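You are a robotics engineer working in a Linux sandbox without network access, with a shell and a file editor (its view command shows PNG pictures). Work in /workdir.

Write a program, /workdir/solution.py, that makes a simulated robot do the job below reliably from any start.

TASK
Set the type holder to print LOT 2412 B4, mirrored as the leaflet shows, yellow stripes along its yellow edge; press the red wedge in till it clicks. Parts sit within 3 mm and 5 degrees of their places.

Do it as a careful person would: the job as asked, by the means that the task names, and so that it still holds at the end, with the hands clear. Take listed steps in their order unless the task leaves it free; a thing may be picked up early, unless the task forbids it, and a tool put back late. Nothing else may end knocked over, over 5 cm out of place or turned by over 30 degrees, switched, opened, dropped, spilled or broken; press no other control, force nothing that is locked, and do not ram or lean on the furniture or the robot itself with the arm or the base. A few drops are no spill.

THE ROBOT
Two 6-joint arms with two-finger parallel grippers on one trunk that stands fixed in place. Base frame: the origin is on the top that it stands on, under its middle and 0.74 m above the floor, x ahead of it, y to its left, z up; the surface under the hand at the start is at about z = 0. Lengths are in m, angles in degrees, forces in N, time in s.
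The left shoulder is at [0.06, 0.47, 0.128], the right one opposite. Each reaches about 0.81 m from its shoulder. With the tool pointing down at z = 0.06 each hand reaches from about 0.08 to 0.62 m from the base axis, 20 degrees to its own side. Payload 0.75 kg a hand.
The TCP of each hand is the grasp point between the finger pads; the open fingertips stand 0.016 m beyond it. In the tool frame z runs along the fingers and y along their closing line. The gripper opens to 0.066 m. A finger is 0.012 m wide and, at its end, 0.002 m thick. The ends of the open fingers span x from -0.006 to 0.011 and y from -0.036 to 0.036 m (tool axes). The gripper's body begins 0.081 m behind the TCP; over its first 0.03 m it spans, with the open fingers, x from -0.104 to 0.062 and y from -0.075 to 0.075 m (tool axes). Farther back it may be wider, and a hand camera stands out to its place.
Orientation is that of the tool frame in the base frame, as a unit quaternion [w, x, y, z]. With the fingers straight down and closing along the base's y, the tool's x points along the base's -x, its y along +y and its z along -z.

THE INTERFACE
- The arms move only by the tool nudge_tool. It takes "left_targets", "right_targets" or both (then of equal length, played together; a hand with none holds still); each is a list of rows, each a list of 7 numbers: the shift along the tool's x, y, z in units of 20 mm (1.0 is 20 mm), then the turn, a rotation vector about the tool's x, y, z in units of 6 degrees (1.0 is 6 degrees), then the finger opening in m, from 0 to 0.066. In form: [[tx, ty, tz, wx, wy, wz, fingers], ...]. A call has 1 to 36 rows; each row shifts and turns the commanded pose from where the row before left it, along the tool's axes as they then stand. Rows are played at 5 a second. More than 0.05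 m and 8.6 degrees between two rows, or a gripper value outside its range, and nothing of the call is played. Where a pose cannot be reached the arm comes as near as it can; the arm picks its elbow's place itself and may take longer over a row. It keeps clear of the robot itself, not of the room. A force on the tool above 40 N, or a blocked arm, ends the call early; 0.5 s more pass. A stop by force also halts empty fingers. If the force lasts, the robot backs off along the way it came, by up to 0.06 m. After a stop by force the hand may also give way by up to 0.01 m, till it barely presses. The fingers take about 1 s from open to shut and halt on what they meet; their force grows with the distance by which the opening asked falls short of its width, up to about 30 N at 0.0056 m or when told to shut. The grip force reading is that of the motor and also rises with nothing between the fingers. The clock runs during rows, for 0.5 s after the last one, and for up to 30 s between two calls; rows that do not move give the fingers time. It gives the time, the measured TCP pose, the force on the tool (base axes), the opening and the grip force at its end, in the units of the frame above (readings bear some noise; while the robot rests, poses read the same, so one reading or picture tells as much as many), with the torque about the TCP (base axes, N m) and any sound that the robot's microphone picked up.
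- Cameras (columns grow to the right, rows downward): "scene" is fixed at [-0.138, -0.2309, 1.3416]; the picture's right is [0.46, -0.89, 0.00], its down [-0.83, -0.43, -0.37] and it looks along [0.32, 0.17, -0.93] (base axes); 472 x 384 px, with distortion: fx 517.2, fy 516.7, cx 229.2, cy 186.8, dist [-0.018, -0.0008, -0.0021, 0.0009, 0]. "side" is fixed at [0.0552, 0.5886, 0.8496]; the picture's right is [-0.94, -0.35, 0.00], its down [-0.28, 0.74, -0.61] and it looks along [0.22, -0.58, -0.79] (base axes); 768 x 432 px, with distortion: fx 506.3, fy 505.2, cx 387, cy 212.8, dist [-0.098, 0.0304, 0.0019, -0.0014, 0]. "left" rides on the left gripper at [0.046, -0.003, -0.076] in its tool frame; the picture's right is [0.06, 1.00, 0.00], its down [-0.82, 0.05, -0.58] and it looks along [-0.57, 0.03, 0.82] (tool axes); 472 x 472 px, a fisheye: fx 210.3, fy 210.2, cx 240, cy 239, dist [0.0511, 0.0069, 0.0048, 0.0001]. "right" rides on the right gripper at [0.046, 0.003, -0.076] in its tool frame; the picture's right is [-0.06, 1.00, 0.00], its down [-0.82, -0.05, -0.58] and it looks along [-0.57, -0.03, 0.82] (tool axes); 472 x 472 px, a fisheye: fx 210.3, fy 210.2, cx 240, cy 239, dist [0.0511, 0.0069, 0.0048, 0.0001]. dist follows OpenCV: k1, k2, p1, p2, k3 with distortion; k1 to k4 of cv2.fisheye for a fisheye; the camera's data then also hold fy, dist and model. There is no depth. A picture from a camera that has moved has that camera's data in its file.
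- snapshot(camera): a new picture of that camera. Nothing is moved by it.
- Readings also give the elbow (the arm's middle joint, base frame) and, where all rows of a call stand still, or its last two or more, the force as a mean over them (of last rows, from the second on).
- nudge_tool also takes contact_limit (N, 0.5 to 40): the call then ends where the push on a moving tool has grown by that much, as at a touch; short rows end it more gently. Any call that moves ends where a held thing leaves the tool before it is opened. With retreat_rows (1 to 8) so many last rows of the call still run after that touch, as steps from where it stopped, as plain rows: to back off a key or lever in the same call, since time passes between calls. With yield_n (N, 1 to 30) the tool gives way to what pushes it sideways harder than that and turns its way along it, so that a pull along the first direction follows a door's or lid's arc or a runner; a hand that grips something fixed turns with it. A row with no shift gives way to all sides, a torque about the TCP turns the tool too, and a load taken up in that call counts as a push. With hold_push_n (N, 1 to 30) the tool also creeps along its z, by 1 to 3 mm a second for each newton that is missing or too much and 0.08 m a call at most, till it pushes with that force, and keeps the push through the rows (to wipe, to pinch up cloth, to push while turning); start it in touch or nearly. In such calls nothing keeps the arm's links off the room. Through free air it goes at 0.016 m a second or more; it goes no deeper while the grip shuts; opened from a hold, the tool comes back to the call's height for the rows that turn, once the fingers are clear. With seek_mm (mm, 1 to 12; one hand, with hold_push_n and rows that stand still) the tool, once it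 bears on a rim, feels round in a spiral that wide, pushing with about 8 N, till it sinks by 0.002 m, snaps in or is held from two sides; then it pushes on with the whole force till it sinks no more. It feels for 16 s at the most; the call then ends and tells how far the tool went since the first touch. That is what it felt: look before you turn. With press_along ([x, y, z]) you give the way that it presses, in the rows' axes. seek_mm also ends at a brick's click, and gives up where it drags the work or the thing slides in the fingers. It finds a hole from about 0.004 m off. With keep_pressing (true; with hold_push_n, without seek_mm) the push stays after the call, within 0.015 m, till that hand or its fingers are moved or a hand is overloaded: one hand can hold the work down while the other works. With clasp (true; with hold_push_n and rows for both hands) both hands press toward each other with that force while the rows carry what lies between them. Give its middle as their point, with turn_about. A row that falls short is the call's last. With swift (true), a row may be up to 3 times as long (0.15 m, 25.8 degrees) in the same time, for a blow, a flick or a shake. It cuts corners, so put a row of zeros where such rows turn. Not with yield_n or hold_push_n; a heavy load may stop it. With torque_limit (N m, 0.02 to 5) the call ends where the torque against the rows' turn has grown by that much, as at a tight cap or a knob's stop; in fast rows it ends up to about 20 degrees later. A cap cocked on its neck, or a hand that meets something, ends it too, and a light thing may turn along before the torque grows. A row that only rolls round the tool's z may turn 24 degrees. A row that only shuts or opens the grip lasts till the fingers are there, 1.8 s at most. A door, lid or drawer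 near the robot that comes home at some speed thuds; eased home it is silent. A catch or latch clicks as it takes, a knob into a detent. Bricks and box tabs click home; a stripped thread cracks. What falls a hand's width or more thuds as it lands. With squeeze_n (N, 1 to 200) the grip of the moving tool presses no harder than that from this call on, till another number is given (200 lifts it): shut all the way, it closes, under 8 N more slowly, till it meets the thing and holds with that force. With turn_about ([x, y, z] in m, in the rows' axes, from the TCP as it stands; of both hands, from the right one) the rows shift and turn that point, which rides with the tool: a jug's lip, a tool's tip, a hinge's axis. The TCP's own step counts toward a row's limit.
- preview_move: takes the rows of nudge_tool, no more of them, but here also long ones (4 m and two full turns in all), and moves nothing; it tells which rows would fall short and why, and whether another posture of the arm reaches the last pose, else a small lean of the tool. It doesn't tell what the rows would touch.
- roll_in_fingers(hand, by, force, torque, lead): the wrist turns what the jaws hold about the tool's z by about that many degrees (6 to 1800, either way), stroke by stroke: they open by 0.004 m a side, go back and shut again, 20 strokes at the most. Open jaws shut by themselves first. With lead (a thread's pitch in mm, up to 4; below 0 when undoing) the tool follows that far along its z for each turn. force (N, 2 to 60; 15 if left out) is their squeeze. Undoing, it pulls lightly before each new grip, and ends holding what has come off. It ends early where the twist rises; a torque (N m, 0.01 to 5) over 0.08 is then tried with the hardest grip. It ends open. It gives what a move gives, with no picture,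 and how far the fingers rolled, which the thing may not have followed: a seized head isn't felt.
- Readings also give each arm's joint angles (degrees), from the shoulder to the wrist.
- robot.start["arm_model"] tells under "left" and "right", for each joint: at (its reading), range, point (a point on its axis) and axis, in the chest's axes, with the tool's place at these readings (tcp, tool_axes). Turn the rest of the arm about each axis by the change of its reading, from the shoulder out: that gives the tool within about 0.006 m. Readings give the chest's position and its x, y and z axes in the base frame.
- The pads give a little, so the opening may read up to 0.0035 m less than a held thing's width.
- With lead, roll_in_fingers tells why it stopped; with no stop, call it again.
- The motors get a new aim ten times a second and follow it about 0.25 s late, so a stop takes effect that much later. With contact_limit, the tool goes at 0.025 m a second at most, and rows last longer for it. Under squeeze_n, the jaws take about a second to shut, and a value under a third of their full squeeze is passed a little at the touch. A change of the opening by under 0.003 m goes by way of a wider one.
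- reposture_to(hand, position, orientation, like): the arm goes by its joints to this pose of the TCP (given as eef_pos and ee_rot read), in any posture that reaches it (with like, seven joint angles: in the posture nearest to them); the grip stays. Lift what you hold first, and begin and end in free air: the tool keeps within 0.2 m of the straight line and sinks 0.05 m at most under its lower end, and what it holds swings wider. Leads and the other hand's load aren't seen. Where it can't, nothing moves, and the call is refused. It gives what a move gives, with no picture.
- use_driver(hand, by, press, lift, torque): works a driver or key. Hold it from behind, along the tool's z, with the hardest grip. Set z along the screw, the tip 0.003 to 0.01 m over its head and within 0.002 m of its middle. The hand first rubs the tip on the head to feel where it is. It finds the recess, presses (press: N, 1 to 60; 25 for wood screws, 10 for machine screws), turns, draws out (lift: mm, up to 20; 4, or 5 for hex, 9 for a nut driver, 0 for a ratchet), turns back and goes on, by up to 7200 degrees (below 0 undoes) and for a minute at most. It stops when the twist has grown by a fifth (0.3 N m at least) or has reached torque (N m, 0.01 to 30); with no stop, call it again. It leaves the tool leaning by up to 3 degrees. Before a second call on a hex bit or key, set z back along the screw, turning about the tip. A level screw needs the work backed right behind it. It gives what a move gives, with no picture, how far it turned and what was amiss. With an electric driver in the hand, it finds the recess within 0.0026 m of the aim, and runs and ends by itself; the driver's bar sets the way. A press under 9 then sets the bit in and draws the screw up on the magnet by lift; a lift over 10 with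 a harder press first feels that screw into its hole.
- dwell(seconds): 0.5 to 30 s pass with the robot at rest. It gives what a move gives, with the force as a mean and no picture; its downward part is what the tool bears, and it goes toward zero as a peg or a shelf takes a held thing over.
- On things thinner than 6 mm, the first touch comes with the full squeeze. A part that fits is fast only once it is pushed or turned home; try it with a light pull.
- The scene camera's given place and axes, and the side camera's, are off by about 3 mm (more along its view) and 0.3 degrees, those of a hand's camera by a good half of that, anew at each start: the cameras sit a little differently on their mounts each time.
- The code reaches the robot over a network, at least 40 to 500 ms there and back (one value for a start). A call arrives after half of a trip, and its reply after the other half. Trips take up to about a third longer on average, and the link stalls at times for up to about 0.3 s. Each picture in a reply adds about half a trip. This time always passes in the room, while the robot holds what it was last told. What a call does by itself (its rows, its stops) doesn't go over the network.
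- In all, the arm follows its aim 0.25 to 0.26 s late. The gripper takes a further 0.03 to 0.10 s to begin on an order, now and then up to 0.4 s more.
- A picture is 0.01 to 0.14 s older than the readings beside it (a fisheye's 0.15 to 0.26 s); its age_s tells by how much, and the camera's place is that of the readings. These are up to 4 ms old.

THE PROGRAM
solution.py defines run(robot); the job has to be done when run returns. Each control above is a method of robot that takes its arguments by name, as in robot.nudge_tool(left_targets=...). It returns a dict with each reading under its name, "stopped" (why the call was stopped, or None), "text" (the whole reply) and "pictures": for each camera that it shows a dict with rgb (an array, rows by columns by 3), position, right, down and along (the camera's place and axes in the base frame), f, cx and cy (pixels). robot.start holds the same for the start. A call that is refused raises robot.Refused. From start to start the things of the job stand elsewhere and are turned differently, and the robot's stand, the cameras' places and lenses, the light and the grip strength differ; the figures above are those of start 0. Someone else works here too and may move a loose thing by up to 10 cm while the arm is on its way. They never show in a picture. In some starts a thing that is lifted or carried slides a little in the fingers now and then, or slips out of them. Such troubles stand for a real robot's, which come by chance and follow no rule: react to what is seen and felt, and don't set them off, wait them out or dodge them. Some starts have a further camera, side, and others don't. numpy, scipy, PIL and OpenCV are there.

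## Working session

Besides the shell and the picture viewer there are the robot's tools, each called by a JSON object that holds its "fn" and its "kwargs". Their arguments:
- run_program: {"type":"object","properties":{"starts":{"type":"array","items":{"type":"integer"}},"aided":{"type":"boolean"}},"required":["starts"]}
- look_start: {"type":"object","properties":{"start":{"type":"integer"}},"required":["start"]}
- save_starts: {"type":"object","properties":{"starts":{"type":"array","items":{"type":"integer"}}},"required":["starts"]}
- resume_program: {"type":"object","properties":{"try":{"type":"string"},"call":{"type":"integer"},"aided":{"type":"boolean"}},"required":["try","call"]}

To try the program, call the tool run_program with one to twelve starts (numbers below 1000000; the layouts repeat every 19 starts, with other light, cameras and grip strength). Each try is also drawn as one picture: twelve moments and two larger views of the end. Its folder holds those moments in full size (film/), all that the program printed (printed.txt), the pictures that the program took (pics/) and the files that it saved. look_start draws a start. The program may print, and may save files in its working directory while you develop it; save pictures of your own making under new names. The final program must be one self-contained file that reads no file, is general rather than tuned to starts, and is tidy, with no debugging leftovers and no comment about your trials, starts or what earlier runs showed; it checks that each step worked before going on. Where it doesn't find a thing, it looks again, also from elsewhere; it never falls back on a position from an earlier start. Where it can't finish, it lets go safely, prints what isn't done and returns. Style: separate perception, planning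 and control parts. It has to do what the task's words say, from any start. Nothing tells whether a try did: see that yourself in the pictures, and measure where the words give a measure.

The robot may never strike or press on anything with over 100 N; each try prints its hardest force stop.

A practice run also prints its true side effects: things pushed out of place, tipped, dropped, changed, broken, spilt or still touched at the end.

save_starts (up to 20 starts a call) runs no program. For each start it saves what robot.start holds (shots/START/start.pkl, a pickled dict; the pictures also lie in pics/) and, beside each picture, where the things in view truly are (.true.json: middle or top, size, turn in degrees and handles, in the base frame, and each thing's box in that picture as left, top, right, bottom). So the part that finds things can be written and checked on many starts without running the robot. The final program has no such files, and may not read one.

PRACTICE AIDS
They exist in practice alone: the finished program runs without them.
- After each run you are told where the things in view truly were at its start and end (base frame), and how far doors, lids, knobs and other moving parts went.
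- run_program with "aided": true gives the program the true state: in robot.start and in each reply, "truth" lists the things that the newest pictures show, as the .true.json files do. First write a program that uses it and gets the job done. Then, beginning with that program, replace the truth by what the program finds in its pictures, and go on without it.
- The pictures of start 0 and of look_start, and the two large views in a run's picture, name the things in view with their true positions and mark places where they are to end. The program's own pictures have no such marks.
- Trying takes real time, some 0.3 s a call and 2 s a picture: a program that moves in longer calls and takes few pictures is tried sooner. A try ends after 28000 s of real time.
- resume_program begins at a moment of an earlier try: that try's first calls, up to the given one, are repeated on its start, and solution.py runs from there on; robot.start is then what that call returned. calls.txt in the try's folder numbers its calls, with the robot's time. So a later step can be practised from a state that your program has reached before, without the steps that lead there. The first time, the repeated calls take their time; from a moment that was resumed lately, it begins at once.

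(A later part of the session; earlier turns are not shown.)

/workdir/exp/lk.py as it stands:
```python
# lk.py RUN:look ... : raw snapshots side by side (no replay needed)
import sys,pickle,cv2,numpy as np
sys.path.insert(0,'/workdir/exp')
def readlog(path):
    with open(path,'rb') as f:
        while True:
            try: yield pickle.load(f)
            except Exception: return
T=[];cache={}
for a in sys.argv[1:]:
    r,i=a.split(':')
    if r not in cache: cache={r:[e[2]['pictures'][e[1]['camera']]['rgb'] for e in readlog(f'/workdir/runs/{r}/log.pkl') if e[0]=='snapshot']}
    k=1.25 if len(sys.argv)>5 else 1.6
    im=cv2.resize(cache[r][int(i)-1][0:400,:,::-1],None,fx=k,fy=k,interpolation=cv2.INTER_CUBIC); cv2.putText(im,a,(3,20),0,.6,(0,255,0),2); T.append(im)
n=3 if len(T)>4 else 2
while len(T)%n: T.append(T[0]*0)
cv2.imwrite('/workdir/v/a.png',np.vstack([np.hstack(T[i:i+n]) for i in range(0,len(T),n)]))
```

View /workdir/runs/022_start103/film.png

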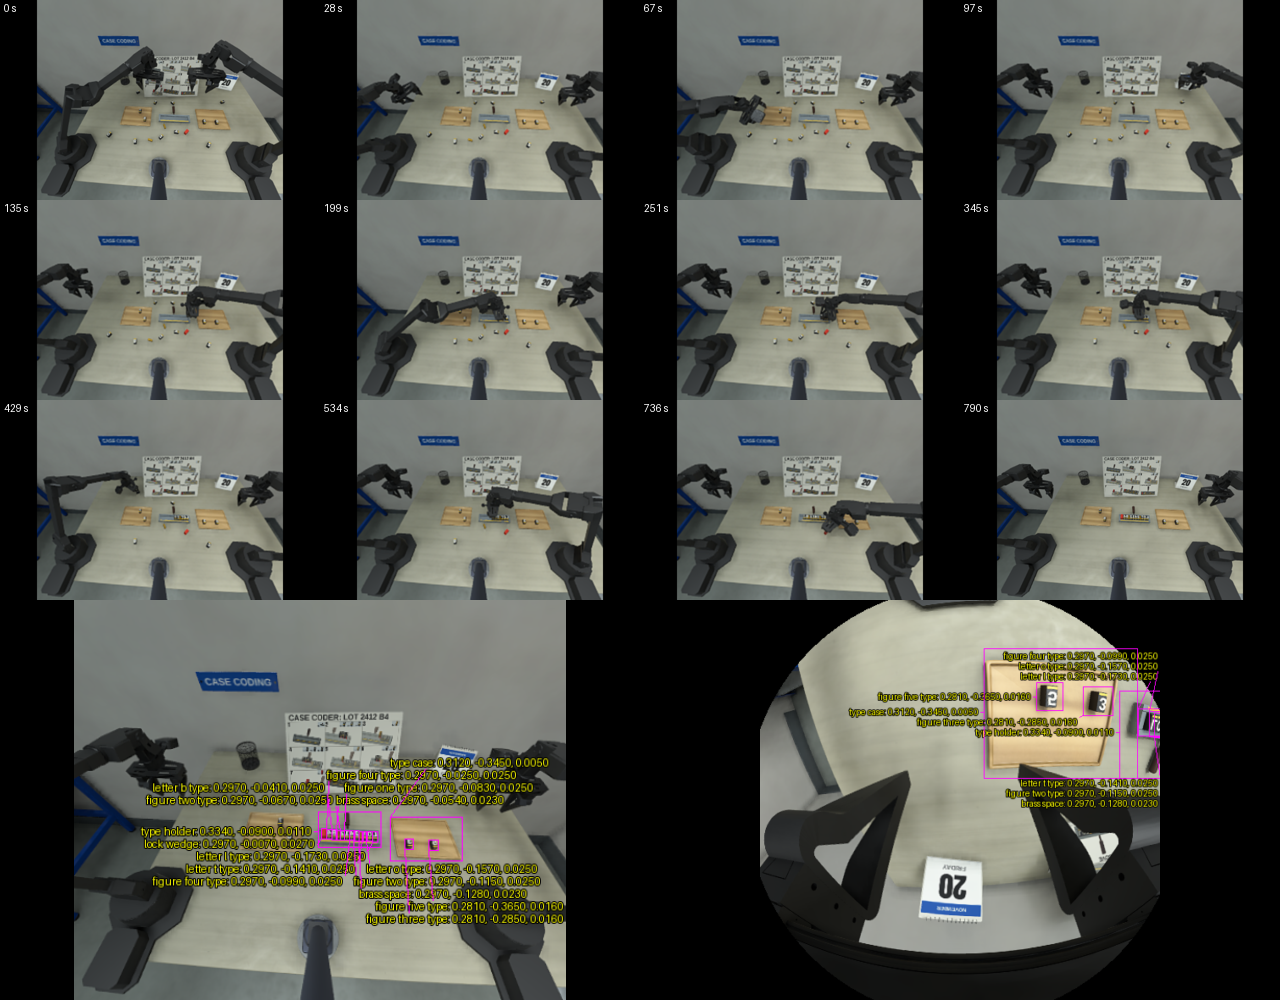

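```bash
cd /workdir; python3 exp/lk.py 022_start102:76 022_start102:77 022_start102:94 022_start102:100; cat src/e_find.py
```

```text
# ---------------------------------------------------------------- perception: finding things

TABLE = span((-60, -580, -1000), (640, 580, 1000))
SIGHT = 0.33


def blobs(view, screens):
    """Places that are darker, yellower or redder than the ground round them, with the kinds that could lie there."""
    cell = 2.5 * MM
    tints, known, points = view.flatten(np.r_[view.eye[:2], 0.012], 130, cell, screens)
    rays = points - view.eye
    distance = np.linalg.norm(rays, axis=-1)
    known &= (distance < SIGHT) & (-rays[..., 2] > 0.6 * distance) & TABLE.holds(points)
    if known.sum() < 200:
        return []
    light = brightness(tints)
    cues = np.dstack([np.log(light / 25) / 2.5, 0.2 + 0.6 * tints[..., 1:] / light[..., None]])
    cues[~known] = np.median(cues[known], 0)
    ground = cv2.medianBlur(np.clip(cues * 255, 0, 255).astype(np.uint8), 25) / np.float32(255)
    lighter, yellower, redder = np.moveaxis((cues - ground) * np.float32([2.5, 1 / 0.6, 1 / 0.6]) * known[..., None], -1, 0)
    dark = cv2.morphologyEx(np.clip(-lighter, 0, 0.8), cv2.MORPH_CLOSE, np.ones((5, 5)))
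    odd = np.dstack([(dark + np.clip(lighter, 0, 0.4)) / 0.15,
                     (np.clip(yellower, 0, 0.5) + 0.3 * np.clip(lighter, 0, 0.3)) / 0.07, np.clip(redder, 0, 0.8) / 0.15])
    odd = cv2.GaussianBlur(odd, (0, 0), 2.2) - cv2.GaussianBlur(odd, (0, 0), 8) * 0.7
    most = odd.max(-1)
    known &= -rays[..., 2] > 0.7 * distance
    rows, columns = np.nonzero((most == cv2.dilate(most, np.ones((13, 13)))) & (most > 1) & known)
    order = np.argsort(-most[rows, columns])[:30]
    return [(points[row, column], [kind for kind, cue in zip(FORMS, odd[row, column]) if cue > 0.6])
            for row, column in zip(rows[order], columns[order])]


def placing_doubt(view, point, across=6 * MM, height=2.5 * MM):
    """How far a thing that rests near this point may be off its guessed pose."""
    shift, angle = view.doubt
    height = np.linalg.norm([height, shift, angle * np.linalg.norm((point - view.eye)[:2])])
    return np.array([across, across, height, angle + 0.3 * DEG, angle + 0.3 * DEG, 12 * DEG])


def plain(face, share):
    """Whether this share (percent) of a face is about equally bright."""
    dark, light = np.percentile(face[:, 0], [15, share])
    return light < 1.35 * dark


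def identify(view, sighting, screens):
    """Checks a fitted form's colours and reads its glyph. Sets its merit, which is zero for a false find."""
    form = sighting.form
    faces, ground = face_colours(view, form, sighting.pose)
    if 2 not in faces or len(ground) < 3 or sighting.shown < 0.6 or sighting.support < 0.4:
        return
    light, yellow, red = np.array([np.median(face, 0) for face in faces.values()]).T
    ground = np.percentile(ground, 65, 0)
    even = plain(faces[2], 65 if form.rest == "end" else 90)
    if form.kind == "wedge":
        genuine = even and (red > np.maximum(yellow, ground[RED] + 0.15)).all()
    elif form.kind == "space":
        golden = (yellow > ground[YELLOW] + 0.12) & (yellow > 1.3 * red)
        glaring = light > 1.1 * ground[0]
        genuine = even and (golden | glaring).all() and (golden.any() or sighting.weakest > 0.6) and sighting.weakest > 0.3
    elif form.directed:
        face = sighting.pose @ frame(None, 2 * form.middle)
        reading = read_face(view, face, screens=screens)
        genuine = reading is not None and reading[0].max() > 0.7 and striped(view, face)
        sighting.reading = reading[0] if genuine else None
    else:
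        bluer = yellow[-1] < ground[YELLOW] - 0.05
        grey = light[-1] < (0.95 if bluer else 0.75) * ground[0] and (bluer or yellow[-1] < 0.12)
        genuine = even and grey and sighting.weakest > 0.2
        if form.rest != "down":
            find_front(view, sighting, ground[YELLOW])
    if genuine:
        sighting.merit = sighting.support + {"upright": 0.08, "side": 0, "end": -0.06, "down": -0.06}[form.rest]
        sighting.merit += 0 if sighting.reading is None else sighting.reading.max() - 0.6


def find_front(view, sighting, ground):
    """Turns a lying type's sighting so that its x leaves the printed face, if that face or the one opposite shows."""
    form = sighting.form
    slant = unit(view.eye - form.box(sighting.pose).pose[:3, 3]) @ sighting.pose[:3, 0]
    grid = np.array(list(itertools.product([np.sign(slant)], np.linspace(-0.9, 0.9, 13), np.linspace(-0.8, 0.9, 9))))
    flank = colours(view, apply(sighting.pose, grid * form.size / 2 + form.middle))
    sighting.faced = abs(slant) > 0.38 and len(flank) > 0.9 * len(grid)
    if sighting.faced and (np.percentile(flank[:, YELLOW], 95) > ground + 0.15) != (slant > 0):
        sighting.turn_round()


def striped(view, face):
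    """Whether a type's face is yellower at its foot than at its head."""
    points = np.array([[(x, y, 0) for x in (-4, 0, 4)] for y in (STRIPE_Y, 3, 9)]) * MM
    tints = view.sample(view.pixels(apply(face, points)))
    yellow = (tints[..., YELLOW] / brightness(tints)).mean(1)
    return yellow[0] > yellow[1:].mean() + 0.04


def confirm(view, form, guess, screens):
    """The piece of this form that the picture shows near a guessed pose, or None."""
    sighting = fit_edges(view, form, guess, placing_doubt(view, guess[:3, 3]), screens=screens)
    if sighting is not None:
        identify(view, sighting, screens)
    return sighting if sighting is not None and sighting.merit > 0 else None


def track(view, form, pose, screens):
    """A known piece where it is expected, or None. Clear edges will do where glare or the fingers spoil the rest."""
    wide = round(4 * MM * view.focal[0] / np.linalg.norm(pose[:3, 3] - view.eye))
    found = []
    for reach in [3] + [wide] * (wide > 3):
        sighting = fit_edges(view, form, pose, placing_doubt(view, pose[:3, 3]), reach, screens)
        if sighting is not None:
            identify(view, sighting, screens)
            clear = sighting.support > 0.6 and sighting.weakest > 0.25 if form.rest == "upright" else sighting.support > 0.55
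            if not sighting.merit and sighting.distance < 0.17 and clear:
                sighting.merit = sighting.support
            found.append(sighting)
            if sighting.merit > 0.75 and sighting.weakest > 0.4:
                break
    return max((item for item in found if item.merit > 0), key=lambda item: item.merit, default=None)


def examine(view, point, kinds, screens=(), level=1 * MM):
    """The piece of one of these kinds that best explains the picture at a point, or None."""
    foot = view.eye + (point - view.eye) * (view.eye[2] - level - 0.011) / (view.eye[2] - point[2])
    foot[2] = level
    found = []
    for score, guess in coarse_faces(view, foot, 17 * MM) if "type" in kinds else ():
        found.append(confirm(view, FORMS["type"][0], guess, screens) if score > 0.5 else None)
    if not any(sighting and sighting.reading.max() > 0.85 for sighting in found):
        forms = [form for kind in kinds for form in FORMS[kind]]
        guesses = sorted(zip(coarse_poses(view, forms, foot, 12 * MM, 1.25 * MM, screens), forms), key=lambda item: -item[0][0])
        for rank, ((score, guess), form) in enumerate(guesses):
            if score > 0.3 and (rank < 3 or form.rest == "upright"):
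                found += [confirm(view, form, guess @ turned, screens) for turned in (IDENTITY, HALF_TURN)[:1 + form.directed]]
    best = max(filter(None, found), key=lambda item: item.merit, default=None)
    if best is None or best.merit < 0.6:
        return None
    box = best.form.box(best.pose)
    beside_screen = screens and view.shows(box.corners()).all() and gaps([box], screens).min() > -3 * MM
    return best if best.shown > 0.85 or beside_screen else None


def find_pieces(view, screens=(), tracked=()):
    """All loose pieces that the picture shows, given some that were found where they were expected."""
    settled = [sighting.form.box(sighting.pose) for sighting in tracked if sighting.merit > 0.95]
    found = [examine(view, point, kinds, screens) for point, kinds in blobs(view, screens)
             if not any(box.hides(view.eye, point, 5 * MM) for box in settled)]
    kept = []
    for sighting in sorted(filter(None, found + list(tracked)), key=lambda item: -item.merit):
        if all(apart(sighting.pose, other.pose) > 0.016 for other in kept):
            kept.append(sighting)
    return kept


def plainly_shown(view, box, screens):
    """Whether a piece in this box could hardly be overlooked."""
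    ray = box.pose[:3, 3] - view.eye
    distance = np.linalg.norm(ray)
    return distance < 0.29 and -ray[2] > 0.75 * distance and view.shows(box.corners(), None, screens).all()


def find_load(view, form, seen, mount, screens):
    """The piece between the fingers, which may have slid or swung from where it was last seen; or None."""
    axes, downward = np.abs((mount @ seen)[:3, :3].T), (view.pose @ seen)[2, :3] ** 2
    doubt = np.r_[(axes @ [0.3, 1, 0.25] + 2.5 * downward) * MM, axes @ [0.3, 0.7, 0.5] * DEG]
    return fit_edges(view, form, view.pose @ seen, doubt, 6, screens)


def check_slot(view, label, pose, screens):
    """Whether the named piece stands upright near this pose in the holder (None if hidden), and its shift along the row."""
    form = upright_form(label)
    face = pose @ frame(None, 2 * form.middle)
    top = apply(face, np.array(list(itertools.product((-0.2, 0, 0.2), (-0.3, 0, 0.3), [0]))) * form.size)
    ray = view.eye - face[:3, 3]
    if ray[2] < 0.65 * np.linalg.norm(ray) or not view.shows(top, None, screens).all():
        return None, 0
    if form.kind == "type":
        reading = read_face(view, face, (3.5, 1))
        if reading is None:
            return None, 0
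        glyph = GLYPHS.index(label)
        score, shift = reading[0][glyph], reading[1][glyph]
        right = score > max(0.7, reading[0].max() - 0.03) and striped(view, face @ frame(None, shift))
        return right, shift[0] * right
    tints = view.sample(view.pixels(top))
    yellow, red = np.median(tints[:, 1:] / brightness(tints)[:, None], 0)
    return (red > 0.5 if form.kind == "wedge" else yellow > 0.12 or np.median(brightness(tints)) > 230), 0


def holder_boxes(pose):
    return [span((-103, -26.5, 0), (103, 26.5, 22)).placed(pose), span((-10, 26, 0), (10, 102, 22)).placed(pose)]


def row_boxes(pose, row):
    """The boxes of the pieces in a holder; `row` holds their labels and their places along it."""
    return [upright_form(label).box(pose @ frame(None, (x, 0, FLOOR))) for label, x in row]


def find_stray(view, pose, row):
    """Where to grip the loose thing farthest from the row in a holder, and how far it reaches across; None if there is none.

    Beyond the row the holder looks the same all along, so a change along it that is too sharp for a shadow is a thing's edge.
    """
    end = row[-1][1] - upright_form(row[-1][0]).size[0] / 2 if row else 91 * MM
    grid = np.stack(np.meshgrid(np.arange(-88, 89) * MM, np.arange(-23, 24) * MM, [RIM]), -1)[:, :, 0]
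    eye = apply(inverse(pose), view.eye)
    floor = eye + (grid - eye) * (eye[2] - FLOOR) / (eye[2] - RIM)
    shown = view.shows(apply(pose, floor), None, [Box(box.pose, box.half + 2 * MM) for box in row_boxes(pose, row)])
    shown &= (np.abs(floor[..., 0]) < 89 * MM) & (grid[..., 0] < end - 5 * MM) & (unit(eye - grid)[..., 2] > 0.7)
    shown = cv2.erode(np.uint8(shown), np.ones((3, 11)), borderValue=0) > 0
    if not shown.any():
        return None
    tints = view.sample(view.pixels(apply(pose, grid)))
    near, far = (np.roll(tints, k, 1) - np.roll(tints, -k - 1, 1) for k in (1, 4))
    x, y, _ = grid[shown & (np.linalg.norm(near - far / 3, axis=-1) > 0.13 * np.median(brightness(tints)[shown]))].T
    if len(x) < 60:
        return None
    low = np.percentile(x, 2)
    own = x < low + 36 * MM
    return min(low + np.clip((x[own].max() - low) / 2, 8 * MM, 13 * MM), end - 8 * MM), np.percentile(np.abs(y[own]), 98)


def coarse_holder(view, screens):
    """The pose at which a bluish block with a yellow stripe and a dark handle best matches the picture."""
    cell = 4 * MM
    tints, known, points = view.flatten(np.r_[view.eye[:2], 0.022], 150, cell / 2, screens)
    known &= TABLE.holds(points)
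    if known.sum() < 1000:
        return None
    light = brightness(tints)
    yellow = tints[..., YELLOW] / light
    cues = [np.clip((np.median(yellow[known]) - yellow) / 0.12, -0.5, 1),
            np.clip(np.log(np.median(light[known]) / light), 0, 0.6),
            np.clip(cv2.morphologyEx(yellow, cv2.MORPH_TOPHAT, np.ones((5, 5))) / 0.2, 0, 1)]
    cues = [cv2.blur(np.float32(cue * known), (2, 2))[::2, ::2] for cue in cues]
    grid = np.dstack(np.meshgrid(*[np.arange(-31, 32) * cell / MM] * 2))
    parts = (100, -19, 26), (116, -40, 40), (8, 45, 100), (26, 45, 100), (88, -25, -17.5), (88, -34, -8)
    best = -np.inf, None
    for yaw in np.arange(72) * 5 * DEG:
        x, y = np.moveaxis(grid @ turn(Z * yaw)[:2, :2], -1, 0)
        masks = [np.float32((np.abs(x) < half) & (y > near) & (y < far)) for half, near, far in parts]
        kernels = [inner / inner.sum() - (outer - inner) / (outer - inner).sum() for inner, outer in zip(masks[::2], masks[1::2])]
        score = sum(cv2.filter2D(cue, -1, kernel, borderType=cv2.BORDER_CONSTANT) for cue, kernel in zip(cues, kernels))
        if score.max() > best[0]:
            row, column = np.unravel_index(score.argmax(), score.shape)
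            best = score.max(), flat_frame(*points[2 * row, 2 * column, :2], 0, yaw)
    return best[1] if best[0] > 0.55 else None


def lengthwise(view, pose, row):
    """How far the holder is from a pose along its length, by its ends, its handle and the glyphs set in it."""
    ends, shifts, score = HOLDER_ENDS, np.arange(-60, 61) * MM, []
    for shift in shifts:
        there = pose @ frame(None, X * shift)
        index, tint = ends.edges_from(apply(inverse(there), view.eye))
        points = apply(there, ends.points[index] + 1e-4 * np.stack([0 * ends.out[index], ends.along[index], ends.out[index]]))
        pixels, along, out = view.pixels(points)
        normals = unit(along - pixels)[:, ::-1] * (1, -1)
        normals *= np.sign((normals * (out - pixels)).sum(1))[:, None]
        miss, strength = edge_offsets(view, pixels, normals, tint, 2)
        shown = view.shows(points[0], pixels, row_boxes(there, row[:1] + row[-1:]))
        score.append((shown * np.where(tint == YELLOW, 2, 1) * (strength * np.exp(-0.5 * (miss / 1.3) ** 2) - 0.25)).sum())
    steps = np.arange(-160, 161)
    points = apply(pose, np.stack(np.meshgrid(steps, 11.7 - np.arange(20), [35.5]), -1)[:, :, 0] * MM)
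    light = -view.sample(view.pixels(points))[..., DARK]
    shown = np.convolve(view.shows(points).mean(0), np.ones(14) / 14, "valid") > 0.8
    for label, x in row:
        if label in GLYPHS:
            face = cv2.GaussianBlur(np.float32(FACES[..., GLYPHS.index(label)]), (0, 0), 0.8)
            match = cv2.matchTemplate(light, face, cv2.TM_CCOEFF_NORMED)[0]
            score += 10 * np.interp((shifts + x) / MM, steps[:-13] + 6.5, np.maximum(match - 0.6, 0) * shown, 0, 0)
    return shifts[np.argmax(score - np.minimum(np.abs(shifts) / (5 * MM), 1.5 + np.abs(shifts) / 0.04))]


def fit_holder(view, guess, off, row):
    """The holder as fitted from a guess that is `off` (m) at the most sideways, or None."""
    doubt = placing_doubt(view, guess[:3, 3], off, 0.3 * MM)
    doubt[5] = off / 0.1
    first = np.clip((off + view.doubt[0]) * view.focal[0] / np.linalg.norm(view.eye - guess[:3, 3] - 2 * HOLDER.middle), 3, 12)
    sides = fit_edges(view, HOLDER_SIDES, guess, doubt, first, row_boxes(guess, row))
    if sides is None or sides.support < 0.3:
        return None
    guess = sides.pose @ frame(None, X * lengthwise(view, sides.pose, row))
    sighting = fit_edges(view, HOLDER, guess, doubt, min(first, 4), row_boxes(guess, row))
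    clear = sighting and sighting.support > 0.4 and sighting.marked in (True, None) and sighting.weakest > 0.15
    return sighting if clear else None


def find_holder(view, expected, row):
    """The holder where it is expected, or else wherever the picture shows it; or None."""
    for off in () if expected is None else (2.5 * MM, 7 * MM):
        sighting = fit_holder(view, expected, off, row)
        if sighting is not None:
            return sighting
    guess = coarse_holder(view, ())
    sighting = None if guess is None else fit_holder(view, guess, 7 * MM, row)
    return sighting if sighting and sighting.marked and sighting.support > 0.45 and sighting.shown > 0.5 else None


def leaflet_boxes(pose):
    """The leaning board, and the stand behind it."""
    return [span((-210, 0, -4), (210, 303, 0)).placed(pose @ LEAFLET_FACE), span((-200, 90, 0), (200, 195, 150)).placed(pose)]


def find_leaflet(views, around, back, steps):
    """Score and pose (middle of its foot) of the leaflet, searched for up to `back` before and behind a pose."""
    def ink(light, known):
        mean = cv2.GaussianBlur(light * known, (0, 0), 3) / (cv2.GaussianBlur(known, (0, 0), 3) + 1e-3)
        return np.tanh((mean - light) / (0.25 * mean + 1e-3)) * known

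    cell = 7.5 * MM
    pattern = cv2.resize(1 - 0.18 * LEAFLET_PRINT, None, fx=2, fy=2)
    pattern = ink(pattern, np.ones_like(pattern))
    aside = int(2.5 * back / cell)
    grid = np.stack(np.meshgrid(np.arange(-27.5 - aside, 28 + aside), np.arange(39.5, 0, -1), [0.0]), -1)[:, :, 0] * cell
    best = 0, None
    for y, yaw in itertools.product(np.linspace(-back, back, steps[0]), np.linspace(-2, 2, steps[1]) * back):
        pose = around @ flat_frame(0, y, 0, yaw)
        points = apply(pose @ LEAFLET_FACE, grid)
        strip = 0
        for view in views:
            pixels = view.pixels(points)
            strip = strip + ink(brightness(view.sample(pixels)), np.float32(view.shows(points, pixels)))
        score = cv2.matchTemplate(strip, pattern, cv2.TM_CCORR_NORMED)[0]
        if score.max() > best[0]:
            best = score.max(), pose @ frame(None, X * (score.argmax() - aside) * cell)
    return best


def find_trays(views, screens):
    """Boxes round the large patches that are more orange than the table."""
    cell, middle = 3 * MM, np.array([0.29, 0, 0.008])
    total, count = 0, 1e-6
    for view in views:
        tints, known, points = view.flatten(middle, 190, cell, screens)
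        distance = np.linalg.norm(points - view.eye, axis=-1)
        known &= TABLE.holds(points) & (distance < 0.5)
        if known.any():
            orange = tints[..., 1:].sum(-1) / brightness(tints)
            weight = known / distance ** 3
            total, count = total + weight * (orange - np.percentile(orange[known], 35)), count + weight
    orange = np.float32(total / count)
    mask = np.uint8(orange > max(0.05, 0.45 * np.percentile(orange[count > 1], 96)))
    mask = cv2.morphologyEx(cv2.morphologyEx(mask, cv2.MORPH_CLOSE, np.ones((3, 3))), cv2.MORPH_OPEN, np.ones((7, 7)))
    trays = []
    for contour in cv2.findContours(mask, cv2.RETR_EXTERNAL, cv2.CHAIN_APPROX_SIMPLE)[0]:
        centre, size, angle = cv2.minAreaRect(contour)
        if min(size) * cell > 0.08:
            pose = flat_frame(*middle[:2] + (np.array(centre) - 190) * cell, 0.005, angle * DEG)
            trays.append(Box(pose, np.r_[(np.array(size) + 1) * cell / 2, 0.005]))
    return trays
```

View /workdir/v/a.png

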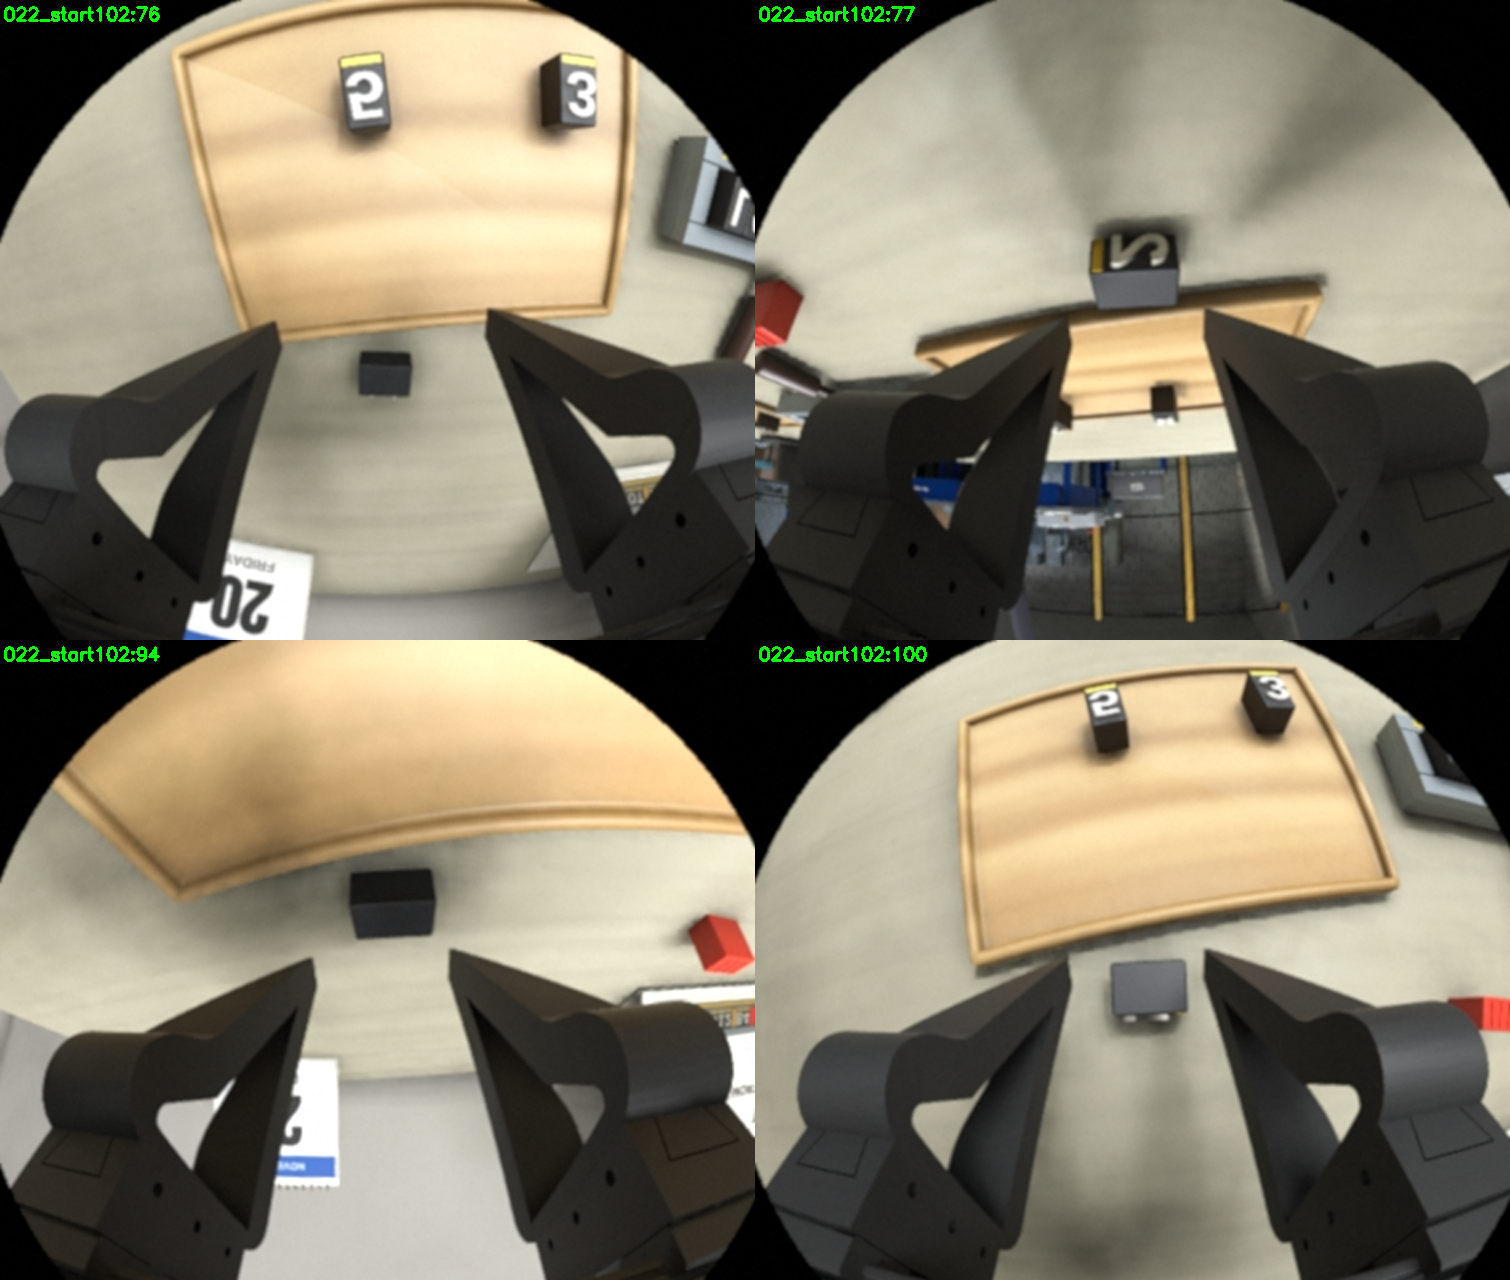

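```bash
cd /workdir; cat exp/views.py exp/t29.py; cat src/d_sight.py; sed -n 1,181p src/c_looks.py | cut -c1-135 | grep -v '^ *"[0-9a-f ]*"' | tail -125
```

```text
"""looks of a dev run from its checkpoints: yields dict(n, view, job (checkpoint before), after (checkpoint after), truth)"""
import sys,glob,pickle,re; sys.path.insert(0,'/workdir/exp')
import numpy as np, harness as H
S=H.S
def it(path):
    with open(path,'rb') as f:
        while True:
            try: yield pickle.load(f)
            except Exception: return
def looks(run):
    run=f'/workdir/runs/{run}' if not run.startswith('/') else run
    cks={int(re.search(r'ck(\d+)',f).group(1)):f for f in glob.glob(run+'/ck*.pkl')}
    pend=[]; n=0; before=None
    for i,e in enumerate(it(run+'/log.pkl')):
        if e[0]=='snapshot': n+=1; pend.append((n,e[2]['pictures'][e[1]['camera']],e[2].get('truth',[])))
        if i in cks:
            job=H.U(open(cks[i],'rb')).load()
            for (k,pic,truth),old in list(zip(pend[::-1],job.world.views[::-1]))[::-1]:
                v=S.View(pic,old.pose,old.doubt); v.fingers,v.load,v.screens=old.fingers,old.load,old.screens
                yield dict(n=k,name=f'{run.split("/")[-1]}:{k}',view=v,job=before,after=job,truth=truth,pic=pic)
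            pend=[]; before=job
def runs(*pats): return [r for p in pats for r in sorted(glob.glob(f'/workdir/runs/{p}*'))]
from views import *
from sol import *
from builtins import print
np.set_printoptions(precision=2,suppress=True,formatter=None)
for run,k,pose,ns in ('021_start91',2,flat_frame(.1672,.2325,.001,130.5*DEG),range(36,131)),('021_start89',1,flat_frame(.4441,-.2326,-.001,4*DEG),range(20,35)):
  form=FORMS['type'][k]
  for d in looks(run):
    v=d['view']; r=pose[:3,3]-v.eye
    if d['n'] not in ns or np.linalg.norm(r)>.3 or not v.shows(form.box(pose).corners()).all() or -r[2]<.7*np.linalg.norm(r): continue
    s=fit_edges(v,form,pose,placing_doubt(v,pose[:3,3]),4)
    if s is None: continue
    identify(v,s,()); faces,g=face_colours(v,form,s.pose); g=np.percentile(g,65,0); top=faces.get(2)
    e=examine(v,pose[:3,3]+.011*Z,['type'])
    print(d['n'],f'd{s.distance:.2f} sup {s.support:.2f} weak {s.weakest:.2f} merit {s.merit:.2f} top',np.percentile(top[:,0],[15,50,65,75,90]).round(),'y %.2f'%np.median(top[:,1]),'ground %.0f %.2f'%tuple(g[:2]),'ex',e and (e.form.rest,round(e.merit,2)))


# ---------------------------------------------------------------- perception: one picture

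def contrasts(change):
    """A change of the three tints, as the five ways in which an edge can stand out."""
    return np.concatenate([change, -change[..., :1], np.linalg.norm(change, axis=-1, keepdims=True)], -1)


def brightness(tints):
    return np.maximum(25 - tints[..., DARK], 10)


class View:
    """A picture, and the pose from which it is believed to have been taken."""

    def __init__(self, picture, pose, doubt=(3 * MM, 0.3 * DEG)):
        self.tints = cv2.GaussianBlur(picture["rgb"].astype(np.float32), (0, 0), 0.6) @ TINTS.T
        self.focal, self.middle = np.array([picture["f"], picture["fy"]]), np.array([picture["cx"], picture["cy"]])
        self.lens, self.fisheye = picture["dist"], picture["model"] == "fisheye"
        self.pose, self.doubt, self.screens, self.fingers, self.load = pose, doubt, [], None, None

    @property
    def eye(self):
        return self.pose[:3, 3]

    def pixels(self, points):
        x, y, z = np.moveaxis(apply(inverse(self.pose), points), -1, 0)
        if self.fisheye:
            off = np.maximum(np.hypot(x, y), 1e-9)
            angle = np.arctan2(off, z)
            scale = angle / off * np.polyval(np.r_[self.lens[::-1], 1], angle * angle)
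            return np.stack([x * scale, y * scale], -1) * self.focal + self.middle
        k1, k2, p1, p2, k3 = self.lens
        x, y = np.clip(np.stack([x, y]) / np.maximum(z, 1e-3), -1.2, 1.2)
        square = x * x + y * y
        scale = np.polyval([k3, k2, k1, 1], square) + 2 * (p1 * y + p2 * x)
        return np.stack([x * scale + p2 * square, y * scale + p1 * square], -1) * self.focal + self.middle

    def frames(self, points, pixels=None):
        """Whether the points lie in the picture, clear of the hand and of what it holds."""
        pixels = self.pixels(points) if pixels is None else pixels
        shown = ((pixels > 4) & (pixels < np.array(self.tints.shape[1::-1]) - 5)).all(-1)
        if self.fingers is not None:
            shown &= np.linalg.norm(pixels - self.middle, axis=-1) < 1.17 * self.focal[0]
            shown &= ~behind_fingers(unit(apply(inverse(self.pose), points)), self.fingers)
        if self.load is not None:
            shown &= ~self.load.placed(self.pose).hides(self.eye, points, 1.5 * MM)
        return shown

    def shows(self, points, pixels=None, screens=()):
        """Whether the points lie in the picture with nothing known in front of them."""
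        shown = self.frames(points, pixels)
        for box in self.screens + list(screens):
            shown &= ~box.hides(self.eye, points, 1.2 * MM)
        return shown

    def sample(self, pixels):
        flat = pixels.reshape(-1, pixels.shape[-2], 2).astype(np.float32)
        tints = cv2.remap(self.tints, flat, None, cv2.INTER_CUBIC, borderMode=cv2.BORDER_REPLICATE)
        return tints.reshape(pixels.shape[:-1] + (3,))

    def flatten(self, middle, count, cell, screens=()):
        """The picture on a level grid round a point: tints, where they are known, and the grid's points."""
        steps = np.arange(-count, count + 1) * cell
        points = middle + np.stack(np.meshgrid(steps, steps, [0.0]), -1)[:, :, 0]
        pixels = self.pixels(points)
        return self.sample(pixels), self.shows(points, pixels, screens), points


def finger_outline(mount, width):
    """Planes through the camera, in its axes, that bound what each finger hides."""
    corners = np.array([(-1, 0, 15), (-24.8, 6.3, -53), (8.5, 0, 15.5), (12.5, 17, -17),
                        (20, 20, -35), (20, 60, -35), (0, 20, -40)])
    planes = []
    for side in (-1, 1):
        rays = apply(inverse(mount), (corners * MM + Y * width / 2) * (1, side, 1))
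        normals = unit(np.cross(rays[[0, 2, 2, 4]], rays[[1, 3, 0, 5]]))
        planes.append(normals * np.sign(normals @ rays[6])[:, None])
    return np.vstack(planes + [-mount[2, :3] - 0.25 * mount[0, :3]])


def behind_fingers(rays, planes):
    within = np.moveaxis(rays @ planes.T > -0.8 * DEG, -1, 0)
    return np.any([inner & (outer & tip | knuckle) for inner, outer, tip, knuckle in (within[:4], within[4:8])], 0) | within[8]


@dataclass(eq=False)
class Sighting:
    """A form fitted to a picture. `seen` and `weight` tell what the picture alone says of its pose to the camera.

    `marked` tells whether the yellow marking was found, and is None where it is out of sight.
    """
    form: Form
    pose: np.ndarray
    seen: np.ndarray
    weight: np.ndarray
    support: float
    weakest: float
    marked: bool
    shown: float
    distance: float
    reading: np.ndarray = None
    merit: float = 0.0
    faced: bool = False

    def turn_round(self):
        """Swaps the two ends of a form that looks the same either way."""
        self.pose, self.seen = self.pose @ HALF_TURN, self.seen @ HALF_TURN
        self.weight = step_map(HALF_TURN) @ self.weight @ step_map(HALF_TURN).T


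def coarse_poses(view, forms, middle, reach, cell, screens=(), yaw_step=10 * DEG):
    """For each form, the score and pose at which its edges best match the picture round a point on its level."""
    level = middle[2] + forms[0].size[2]
    margin = int((max(np.linalg.norm(form.size) for form in forms) * 0.55 + 0.016) / cell)
    leeway = int(reach / cell)
    tints, known, _ = view.flatten(np.r_[middle[:2], level], margin + leeway, cell, screens)
    scale = cv2.GaussianBlur(brightness(tints), (0, 0), 3)[..., None] * 8
    dx, dy = cv2.Sobel(tints, -1, 1, 0) / scale, cv2.Sobel(tints, -1, 0, 1) / scale
    ways = np.arange(16) * np.pi / 8
    inward = np.stack([contrasts(-np.float32(np.cos(way)) * dx - np.float32(np.sin(way)) * dy) for way in ways])
    inward = np.maximum(inward - 0.5 * np.abs(np.roll(inward, 4, 0)), 0)
    maps = np.where(known[..., None], inward / (inward + 0.06), np.float32(0.2)).transpose(0, 3, 1, 2)
    windows = np.lib.stride_tricks.sliding_window_view(np.ascontiguousarray(maps), (2 * leeway + 1,) * 2, (2, 3))
    results = []
    for form in forms:
        best = -1, None
        for yaw in np.arange(0, np.pi * (1 + form.directed) - 1e-6, yaw_step):
            pose = flat_frame(*middle, yaw)
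            index, tint = form.edges_from(apply(inverse(pose), view.eye))
            ends = apply(pose, form.points[index] + 1e-4 * np.stack([0 * form.out[index], form.along[index], form.out[index]]))
            flat = (view.eye + (ends - view.eye) * (level - view.eye[2]) / (ends[..., 2:] - view.eye[2]))[..., :2]
            normal = (flat[1] - flat[0])[:, ::-1] * (1, -1)
            normal *= np.sign((normal * (flat[2] - flat[0])).sum(1))[:, None]
            way = np.round(heading(normal.T) / ways[1]).astype(int) % 16
            column, row = np.clip(np.round((flat[0] - middle[:2]) / cell).astype(int) + margin, 0, 2 * margin).T
            share = np.where(tint == YELLOW, 1.5, 1.0).astype(np.float32)
            score = np.tensordot(share / share.sum(), windows[way, tint, row, column], 1)
            if score.max() > best[0]:
                row, column = np.unravel_index(score.argmax(), score.shape)
                best = score.max(), moved(pose, np.array([column - leeway, row - leeway, 0]) * cell)
        results.append(best)
    return results


def coarse_faces(view, middle, reach):
    """Scores and poses of the two upright types, turned differently, whose faces best match the picture round a point."""
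    leeway = int(reach / FACE_CELL)
    tints = view.flatten(middle + Z * TYPE_SIZE[2] * MM, 10 + leeway, FACE_CELL)[0]
    disc = cv2.getStructuringElement(cv2.MORPH_ELLIPSE, (9, 9))
    strokes = cv2.morphologyEx(tints[..., :2] * np.float32([-1, 1]), cv2.MORPH_TOPHAT, disc)
    windows = np.lib.stride_tricks.sliding_window_view(strokes, (21, 21), (0, 1)).reshape(-1, 2, 21 * 21).swapaxes(0, 1).copy()
    count = FACE_COVERS.sum(1)
    scatter = np.sqrt(np.maximum(windows ** 2 @ FACE_COVERS.T - (windows @ FACE_COVERS.T) ** 2 / count, 0) + 16 * count)
    glyph = (windows[0] @ FACE_PATTERNS[:, :-1].reshape(-1, 21 * 21).T).reshape(-1, len(FACE_YAWS), len(GLYPHS)).max(2)
    match = (glyph / scatter[0] + windows[1] @ FACE_PATTERNS[:, -1].T / scatter[1]) / 2
    for _ in range(2):
        row, column, yaw = np.unravel_index(match.argmax(), (2 * leeway + 1, 2 * leeway + 1, len(FACE_YAWS)))
        yield match.max(), flat_frame(*middle + np.array([column - leeway, row - leeway, 0]) * FACE_CELL, FACE_YAWS[yaw])
        match[:, np.abs(wrap(FACE_YAWS - FACE_YAWS[yaw])) < 45 * DEG] = 0


def fit_edges(view, form, guess, doubt, widest=3, screens=()):
    """Fits a form's edges to the picture, from a guess off by about `doubt` (a step) or `widest` pixels. May give None.

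    Two more unknowns take up how far blur and glare shift the outline and the markings outward.
    """
    prior = np.diag(1 / np.r_[doubt, 0.5, 0.5] ** 2)
    pose, swell = guess, np.zeros(2)
    for reach in np.round(2 * np.r_[np.geomspace(widest, 1.5, 4 + (widest > 4)), 1.5]) / 2:
        index, tint = form.edges_from(apply(inverse(pose), view.eye))
        points = apply(pose, form.points[index])
        pixels = view.pixels(points + 1e-5 * np.vstack([np.zeros(3), pose[:3, :3].T])[:, None])
        shown = view.shows(points, pixels[0], screens)
        if shown.sum() < 8:
            return None
        index, tint, pixels = index[shown], tint[shown], pixels[:, shown]
        slope = (pixels[1:] - pixels[0]).transpose(1, 2, 0) / 1e-5
        normal = unit(np.einsum("nij,nj->ni", slope, form.along[index]))[:, ::-1] * (1, -1)
        slope = np.einsum("ni,nij->nj", normal, slope)
        sign = np.sign((slope * form.out[index]).sum(1))[:, None]
        normal, slope = normal * sign, slope * sign
        group = np.stack([~form.marking[index], tint == YELLOW], 1)
        miss, strength = edge_offsets(view, pixels[0] + (group @ swell)[:, None] * normal, normal, tint, reach)
        on_ground = apply(pose, form.points[index])[:, 2] < pose[2, 3] + MM
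        weight = np.where(on_ground, 0.25, 1) * strength / (1 + (miss / (0.3 * reach)) ** 2) / 0.4 ** 2
        rows = np.hstack([slope, np.cross(form.points[index], slope), group])
        matrix, pull = rows.T @ (rows * weight[:, None]), rows.T @ (weight * miss)
        step = np.linalg.solve(matrix + prior, pull - prior @ np.r_[difference(guess, pose), swell])
        last, pose, swell = pose, stepped(pose, step[:6]), swell + step[6:]
    pull[6:] -= prior[6:, 6:] @ (swell - step[6:])
    drop = matrix[:6, 6:] @ np.linalg.inv(matrix[6:, 6:] + prior[6:, 6:])
    weight = matrix[:6, :6] - drop @ matrix[6:, :6] + np.linalg.inv(spread(100, 30))
    seen = inverse(view.pose) @ stepped(last, np.linalg.solve(weight, pull[:6] - drop @ pull[6:]))
    hits = strength * np.exp(-0.5 * (miss / 0.8) ** 2)
    quarter = np.round(heading(normal.T) / (np.pi / 2)) % 4
    weakest = min(hits[quarter == k].mean() for k in set(quarter) if (quarter == k).sum() > max(1, len(hits) / 14))
    marked = hits[tint == YELLOW].mean() > 0.45 if (tint == YELLOW).sum() > 5 else None
    return Sighting(form, pose, seen, weight, hits.mean(), weakest, marked, shown.mean(), np.linalg.norm(pose[:3, 3] - view.eye))


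def edge_offsets(view, pixels, normals, tint, reach):
    """How far out from each pixel the nearest clear edge lies, and how clear it is (0 to 1)."""
    steps = np.arange(-reach - 1, reach + 1.01, 0.5)
    tints = view.sample(pixels[:, None] + steps[:, None] * normals[:, None])
    each = np.arange(len(pixels))
    fall = contrasts(tints[:, :-2] - tints[:, 2:])[each, :, tint]
    peak = (fall[:, 1:-1] >= fall[:, :-2]) & (fall[:, 1:-1] > fall[:, 2:])
    best = np.argmax(peak * fall[:, 1:-1] * np.exp(-0.5 * (steps[2:-2] / reach) ** 2), 1)
    before, top, after = (fall[each, best + k] for k in range(3))
    offset = steps[best + 2] + 0.25 * np.clip((before - after) / np.minimum(before - 2 * top + after, -1e-6), -1, 1)
    strength = peak[each, best] * np.maximum(top - 2, 0) / brightness(tints).mean(1)
    return offset, strength / (strength + 0.03)


def read_face(view, face, leeway=(1, 1), screens=()):
    """How well each glyph matches a type's face (frame in its middle), with the best match's shift. None if it is hidden."""
    face = face @ frame(None, 1.1 * MM * Z)
    corners = apply(face, np.array([(0, 0, 0), (1, 0, 0), (0, 1, 0)]) * MM)
    shifts = np.array(list(itertools.product(*(np.arange(-most, most + 0.01, 0.5) for most in leeway), [0.0])))
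    grid = np.stack(np.meshgrid(np.arange(14) - 6.5, 11.7 - np.arange(20), [0.0]), -1).reshape(-1, 3)
    shown = view.shows(apply(face, grid * MM), None, screens)
    if shown.mean() < 0.8:
        return None
    pixels = view.pixels(corners)
    blur = 1 / np.linalg.norm(pixels[1:] - pixels[0], axis=1)
    faces = cv2.GaussianBlur(np.pad(FACES, ((4, 4), (3, 3), (0, 0))), (0, 0), blur[0], None, blur[1])[3:-3, 3:-3]
    light = -view.sample(view.pixels(apply(face, (grid[shown] + shifts[:, None]) * MM)))[..., DARK]
    faces = faces.reshape(-1, len(GLYPHS))[shown].T
    match = unit(light - light.mean(1, keepdims=True)) @ unit(faces - faces.mean(1, keepdims=True)).T
    return match.max(0), shifts[match.argmax(0)] * MM


def colours(view, points):
    """Brightness, yellowness and redness at those of the points that show."""
    tints = view.sample(view.pixels(points))[view.shows(points)]
    return np.c_[brightness(tints), tints[:, 1:] / brightness(tints)[:, None]]


def face_colours(view, form, pose):
    """The colours on each face that shows, by the axis of its normal, and on the ground round the form."""
    eye, grid = apply(inverse(pose), view.eye), np.array(list(itertools.product((-1, -0.5, 0, 0.5, 1), repeat=3)))
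    faces = {}
    for axis, normal in enumerate(np.diag(np.sign(eye))):
        points = (0.6 * grid[grid[:, axis] == 0] + normal) * form.size / 2 + form.middle
        if unit(eye - points.mean(0)) @ normal > 0.25:
            faces[axis] = colours(view, apply(pose, points))
    ring = grid[(grid[:, 2] == 0) & (np.abs(grid).max(1) == 1)] * (form.size / 2 + 9 * MM)
    ring = ring[~form.box(IDENTITY).hides(eye, ring, 2 * MM)]
    return {axis: face for axis, face in faces.items() if len(face) > 8}, colours(view, apply(pose, ring))
    np.array([[[".+#".index(c) / 2 for c in word[::-1]] for word in line.split()] for line in block.strip().split("\n")])
    for block in LETTERING], axis=1).transpose(0, 2, 1)
FACE_CELL = 1.5 * MM
FACE_YAWS = np.arange(36) * 10 * DEG


def turned_faces():
    stripe = np.pad(np.ones((4, 14, 1)), ((22, 0), (0, 0), (0, 0)))
    layers = np.dstack([np.pad(FACES, ((2, 6), (0, 0), (0, 0))) + 0.8 * stripe, stripe])
    layers = np.dstack([cv2.GaussianBlur(layers, (0, 0), 1.3), np.ones((26, 14))]).astype(np.float32)
    x, y = np.meshgrid(*[np.arange(-10, 11) * FACE_CELL / MM] * 2)
    patterns, covers = [], []
    for cos, sin in zip(np.cos(FACE_YAWS), np.sin(FACE_YAWS)):
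        cells = cv2.remap(layers, np.float32(6.5 + cos * x + sin * y), np.float32(12.7 + sin * x - cos * y), cv2.INTER_NEAREST)
        cells = cells.reshape(x.size, -1).T
        cells, cover = cells[:-1], cells[-1]
        cells = (cells - cells.sum(1, keepdims=True) / cover.sum()) * cover
        patterns.append(unit(cells))
        covers.append(cover)
    return np.array(patterns), np.array(covers)


FACE_PATTERNS, FACE_COVERS = turned_faces()


class Form:

    def __init__(self, kind, rest, size, outline, crease=UNSEEN, pitch=5 * MM, grazed=0.04):
        self.kind, self.rest, self.size, self.pitch, self.grazed = kind, rest, np.array(size) * MM, pitch, grazed
        self.middle, self.directed, self.rows = Z * self.size[2] / 2, False, []
        halves = np.diag(self.size / 2)
        self.add_face(2 * self.middle, halves[0], halves[1], Z, outline, crease)
        for axis, sign in itertools.product((0, 1), (-1, 1)):
            out = sign * halves[axis]
            self.add_face(self.middle + out, halves[1 - axis], halves[2], unit(out), outline, UNSEEN)

    def add_face(self, middle, first, second, normal, outline, crease, marking=False):
        for out, along in (first, second), (-first, second), (second, first), (-second, first):
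            length = 2 * np.linalg.norm(along)
            count = max(2, round(length / self.pitch))
            for share in ((np.arange(count) + 0.5) / count * 2 - 1) * max(0.3, 1 - 2 * MM / length):
                beyond = normal if marking else unit(out)
                self.rows.append((middle + out + share * along, unit(along), unit(out), normal, beyond, outline, crease, marking))
        self.tabulate()

    def tabulate(self):
        columns = map(np.array, zip(*self.rows))
        self.points, self.along, self.out, self.normal, self.beyond, self.outline, self.crease, self.marking = columns

    def handled(self, height, sections):
        for (y, radius), angle, side in itertools.product(sections, np.arange(-8, 9) * 20 * DEG, (-10 * DEG, 10 * DEG)):
            out, own, other = (turn(Y * (angle + more)) @ Z for more in (0, side, -side))
            self.rows.append(((Y * y + Z * height + out * radius) * MM, Y, out, own, other, DARK, UNSEEN, False))
        self.tabulate()
        return self

    def marked(self, y, size, tint):
        self.add_face(2 * self.middle + Y * y * MM, X * size[0] / 2 * MM, Y * size[1] / 2 * MM, Z, tint, tint, True)
        self.directed |= y != 0
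        return self

    def only_along(self, axis):
        form = copy.copy(self)
        form.rows = [row for row in self.rows if abs(row[1] @ axis) > 0.5]
        form.tabulate()
        return form

    def edges_from(self, eye):
        sight = unit(eye - self.points)
        own, other = (sight * self.normal).sum(1), (sight * self.beyond).sum(1)
        tint = np.where(other < 0.04, self.outline, self.crease)
        index = np.nonzero((own > self.grazed) & (tint != UNSEEN))[0]
        return index, tint[index]

    def box(self, pose):
        return Box(pose @ frame(None, self.middle), self.size / 2)


def resting_sizes(size):
    across, along, up = size
    return [("upright", size), ("side", (up, along, across)), ("end", (up, across, along))]


TYPE_SIZE = (15.6, 27.6, 20.4)
FORMS = {
    "type": [Form("type", "upright", TYPE_SIZE, DARK)]
    + [Form("type", rest, size, DARK, ANY, grazed=0.45) for rest, size in resting_sizes(TYPE_SIZE)[1:] + [("down", TYPE_SIZE)]],
    "space": [Form("space", rest, size, ANY, ANY) for rest, size in resting_sizes((9.4, 27.2, 17.8))],
    "wedge": [Form("wedge", rest, size, RED) for rest, size in resting_sizes((15.4, 27.4, 24.4))],
}
STRIPE_Y = -11.1
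FORMS["type"][0].marked(STRIPE_Y, (14.5, 4.1), YELLOW)
HOLDER = Form("holder", "upright", (205.4, 52.4, 21.8), ANY, ANY, 9 * MM)
HOLDER.marked(-21.4, (182, 5.1), YELLOW).marked(0, (182.6, 29.6), DARK)
HOLDER.handled(10.4, [(33, 3.6), (40, 3.6), (56, 7.5), (65, 7.7), (74, 7.9), (83, 8.15), (92, 8.4)])
HOLDER_SIDES, HOLDER_ENDS = HOLDER.only_along(X), HOLDER.only_along(Y)
FLOOR, RIM = 14 * MM, 22 * MM


def upright_form(label):
    return FORMS.get(label, FORMS["type"])[0]


LEAFLET_FACE = frame(turn(X * 60 * DEG))
LEAFLET_PRINT = np.float32([[".-+#".index(c) for c in line] for line in """
.---------+--..--.-------...
.----..-----..---.----.-....
........--...------.......-.
.....-.....-.........--.....
..-..+...----++...------....
.-++++--.----++-..----+++-..
..+++++#--------..-----+++..
....------...--...-...-----.
-...------.......--.....---.
.....+..........-.........-.
.---+#-....------....-++.--.
.--+++++-..--++++--..++++++-
.----++++..-++++++-..++++++-
.....-----...---------------
-.......+-....+.....-.--....
........----..+.......--....
....--..--##+#++--....--....
....+++++-++#####+-++++++++.
....-++++-..---+++.+#++++++.
----------------------------
```

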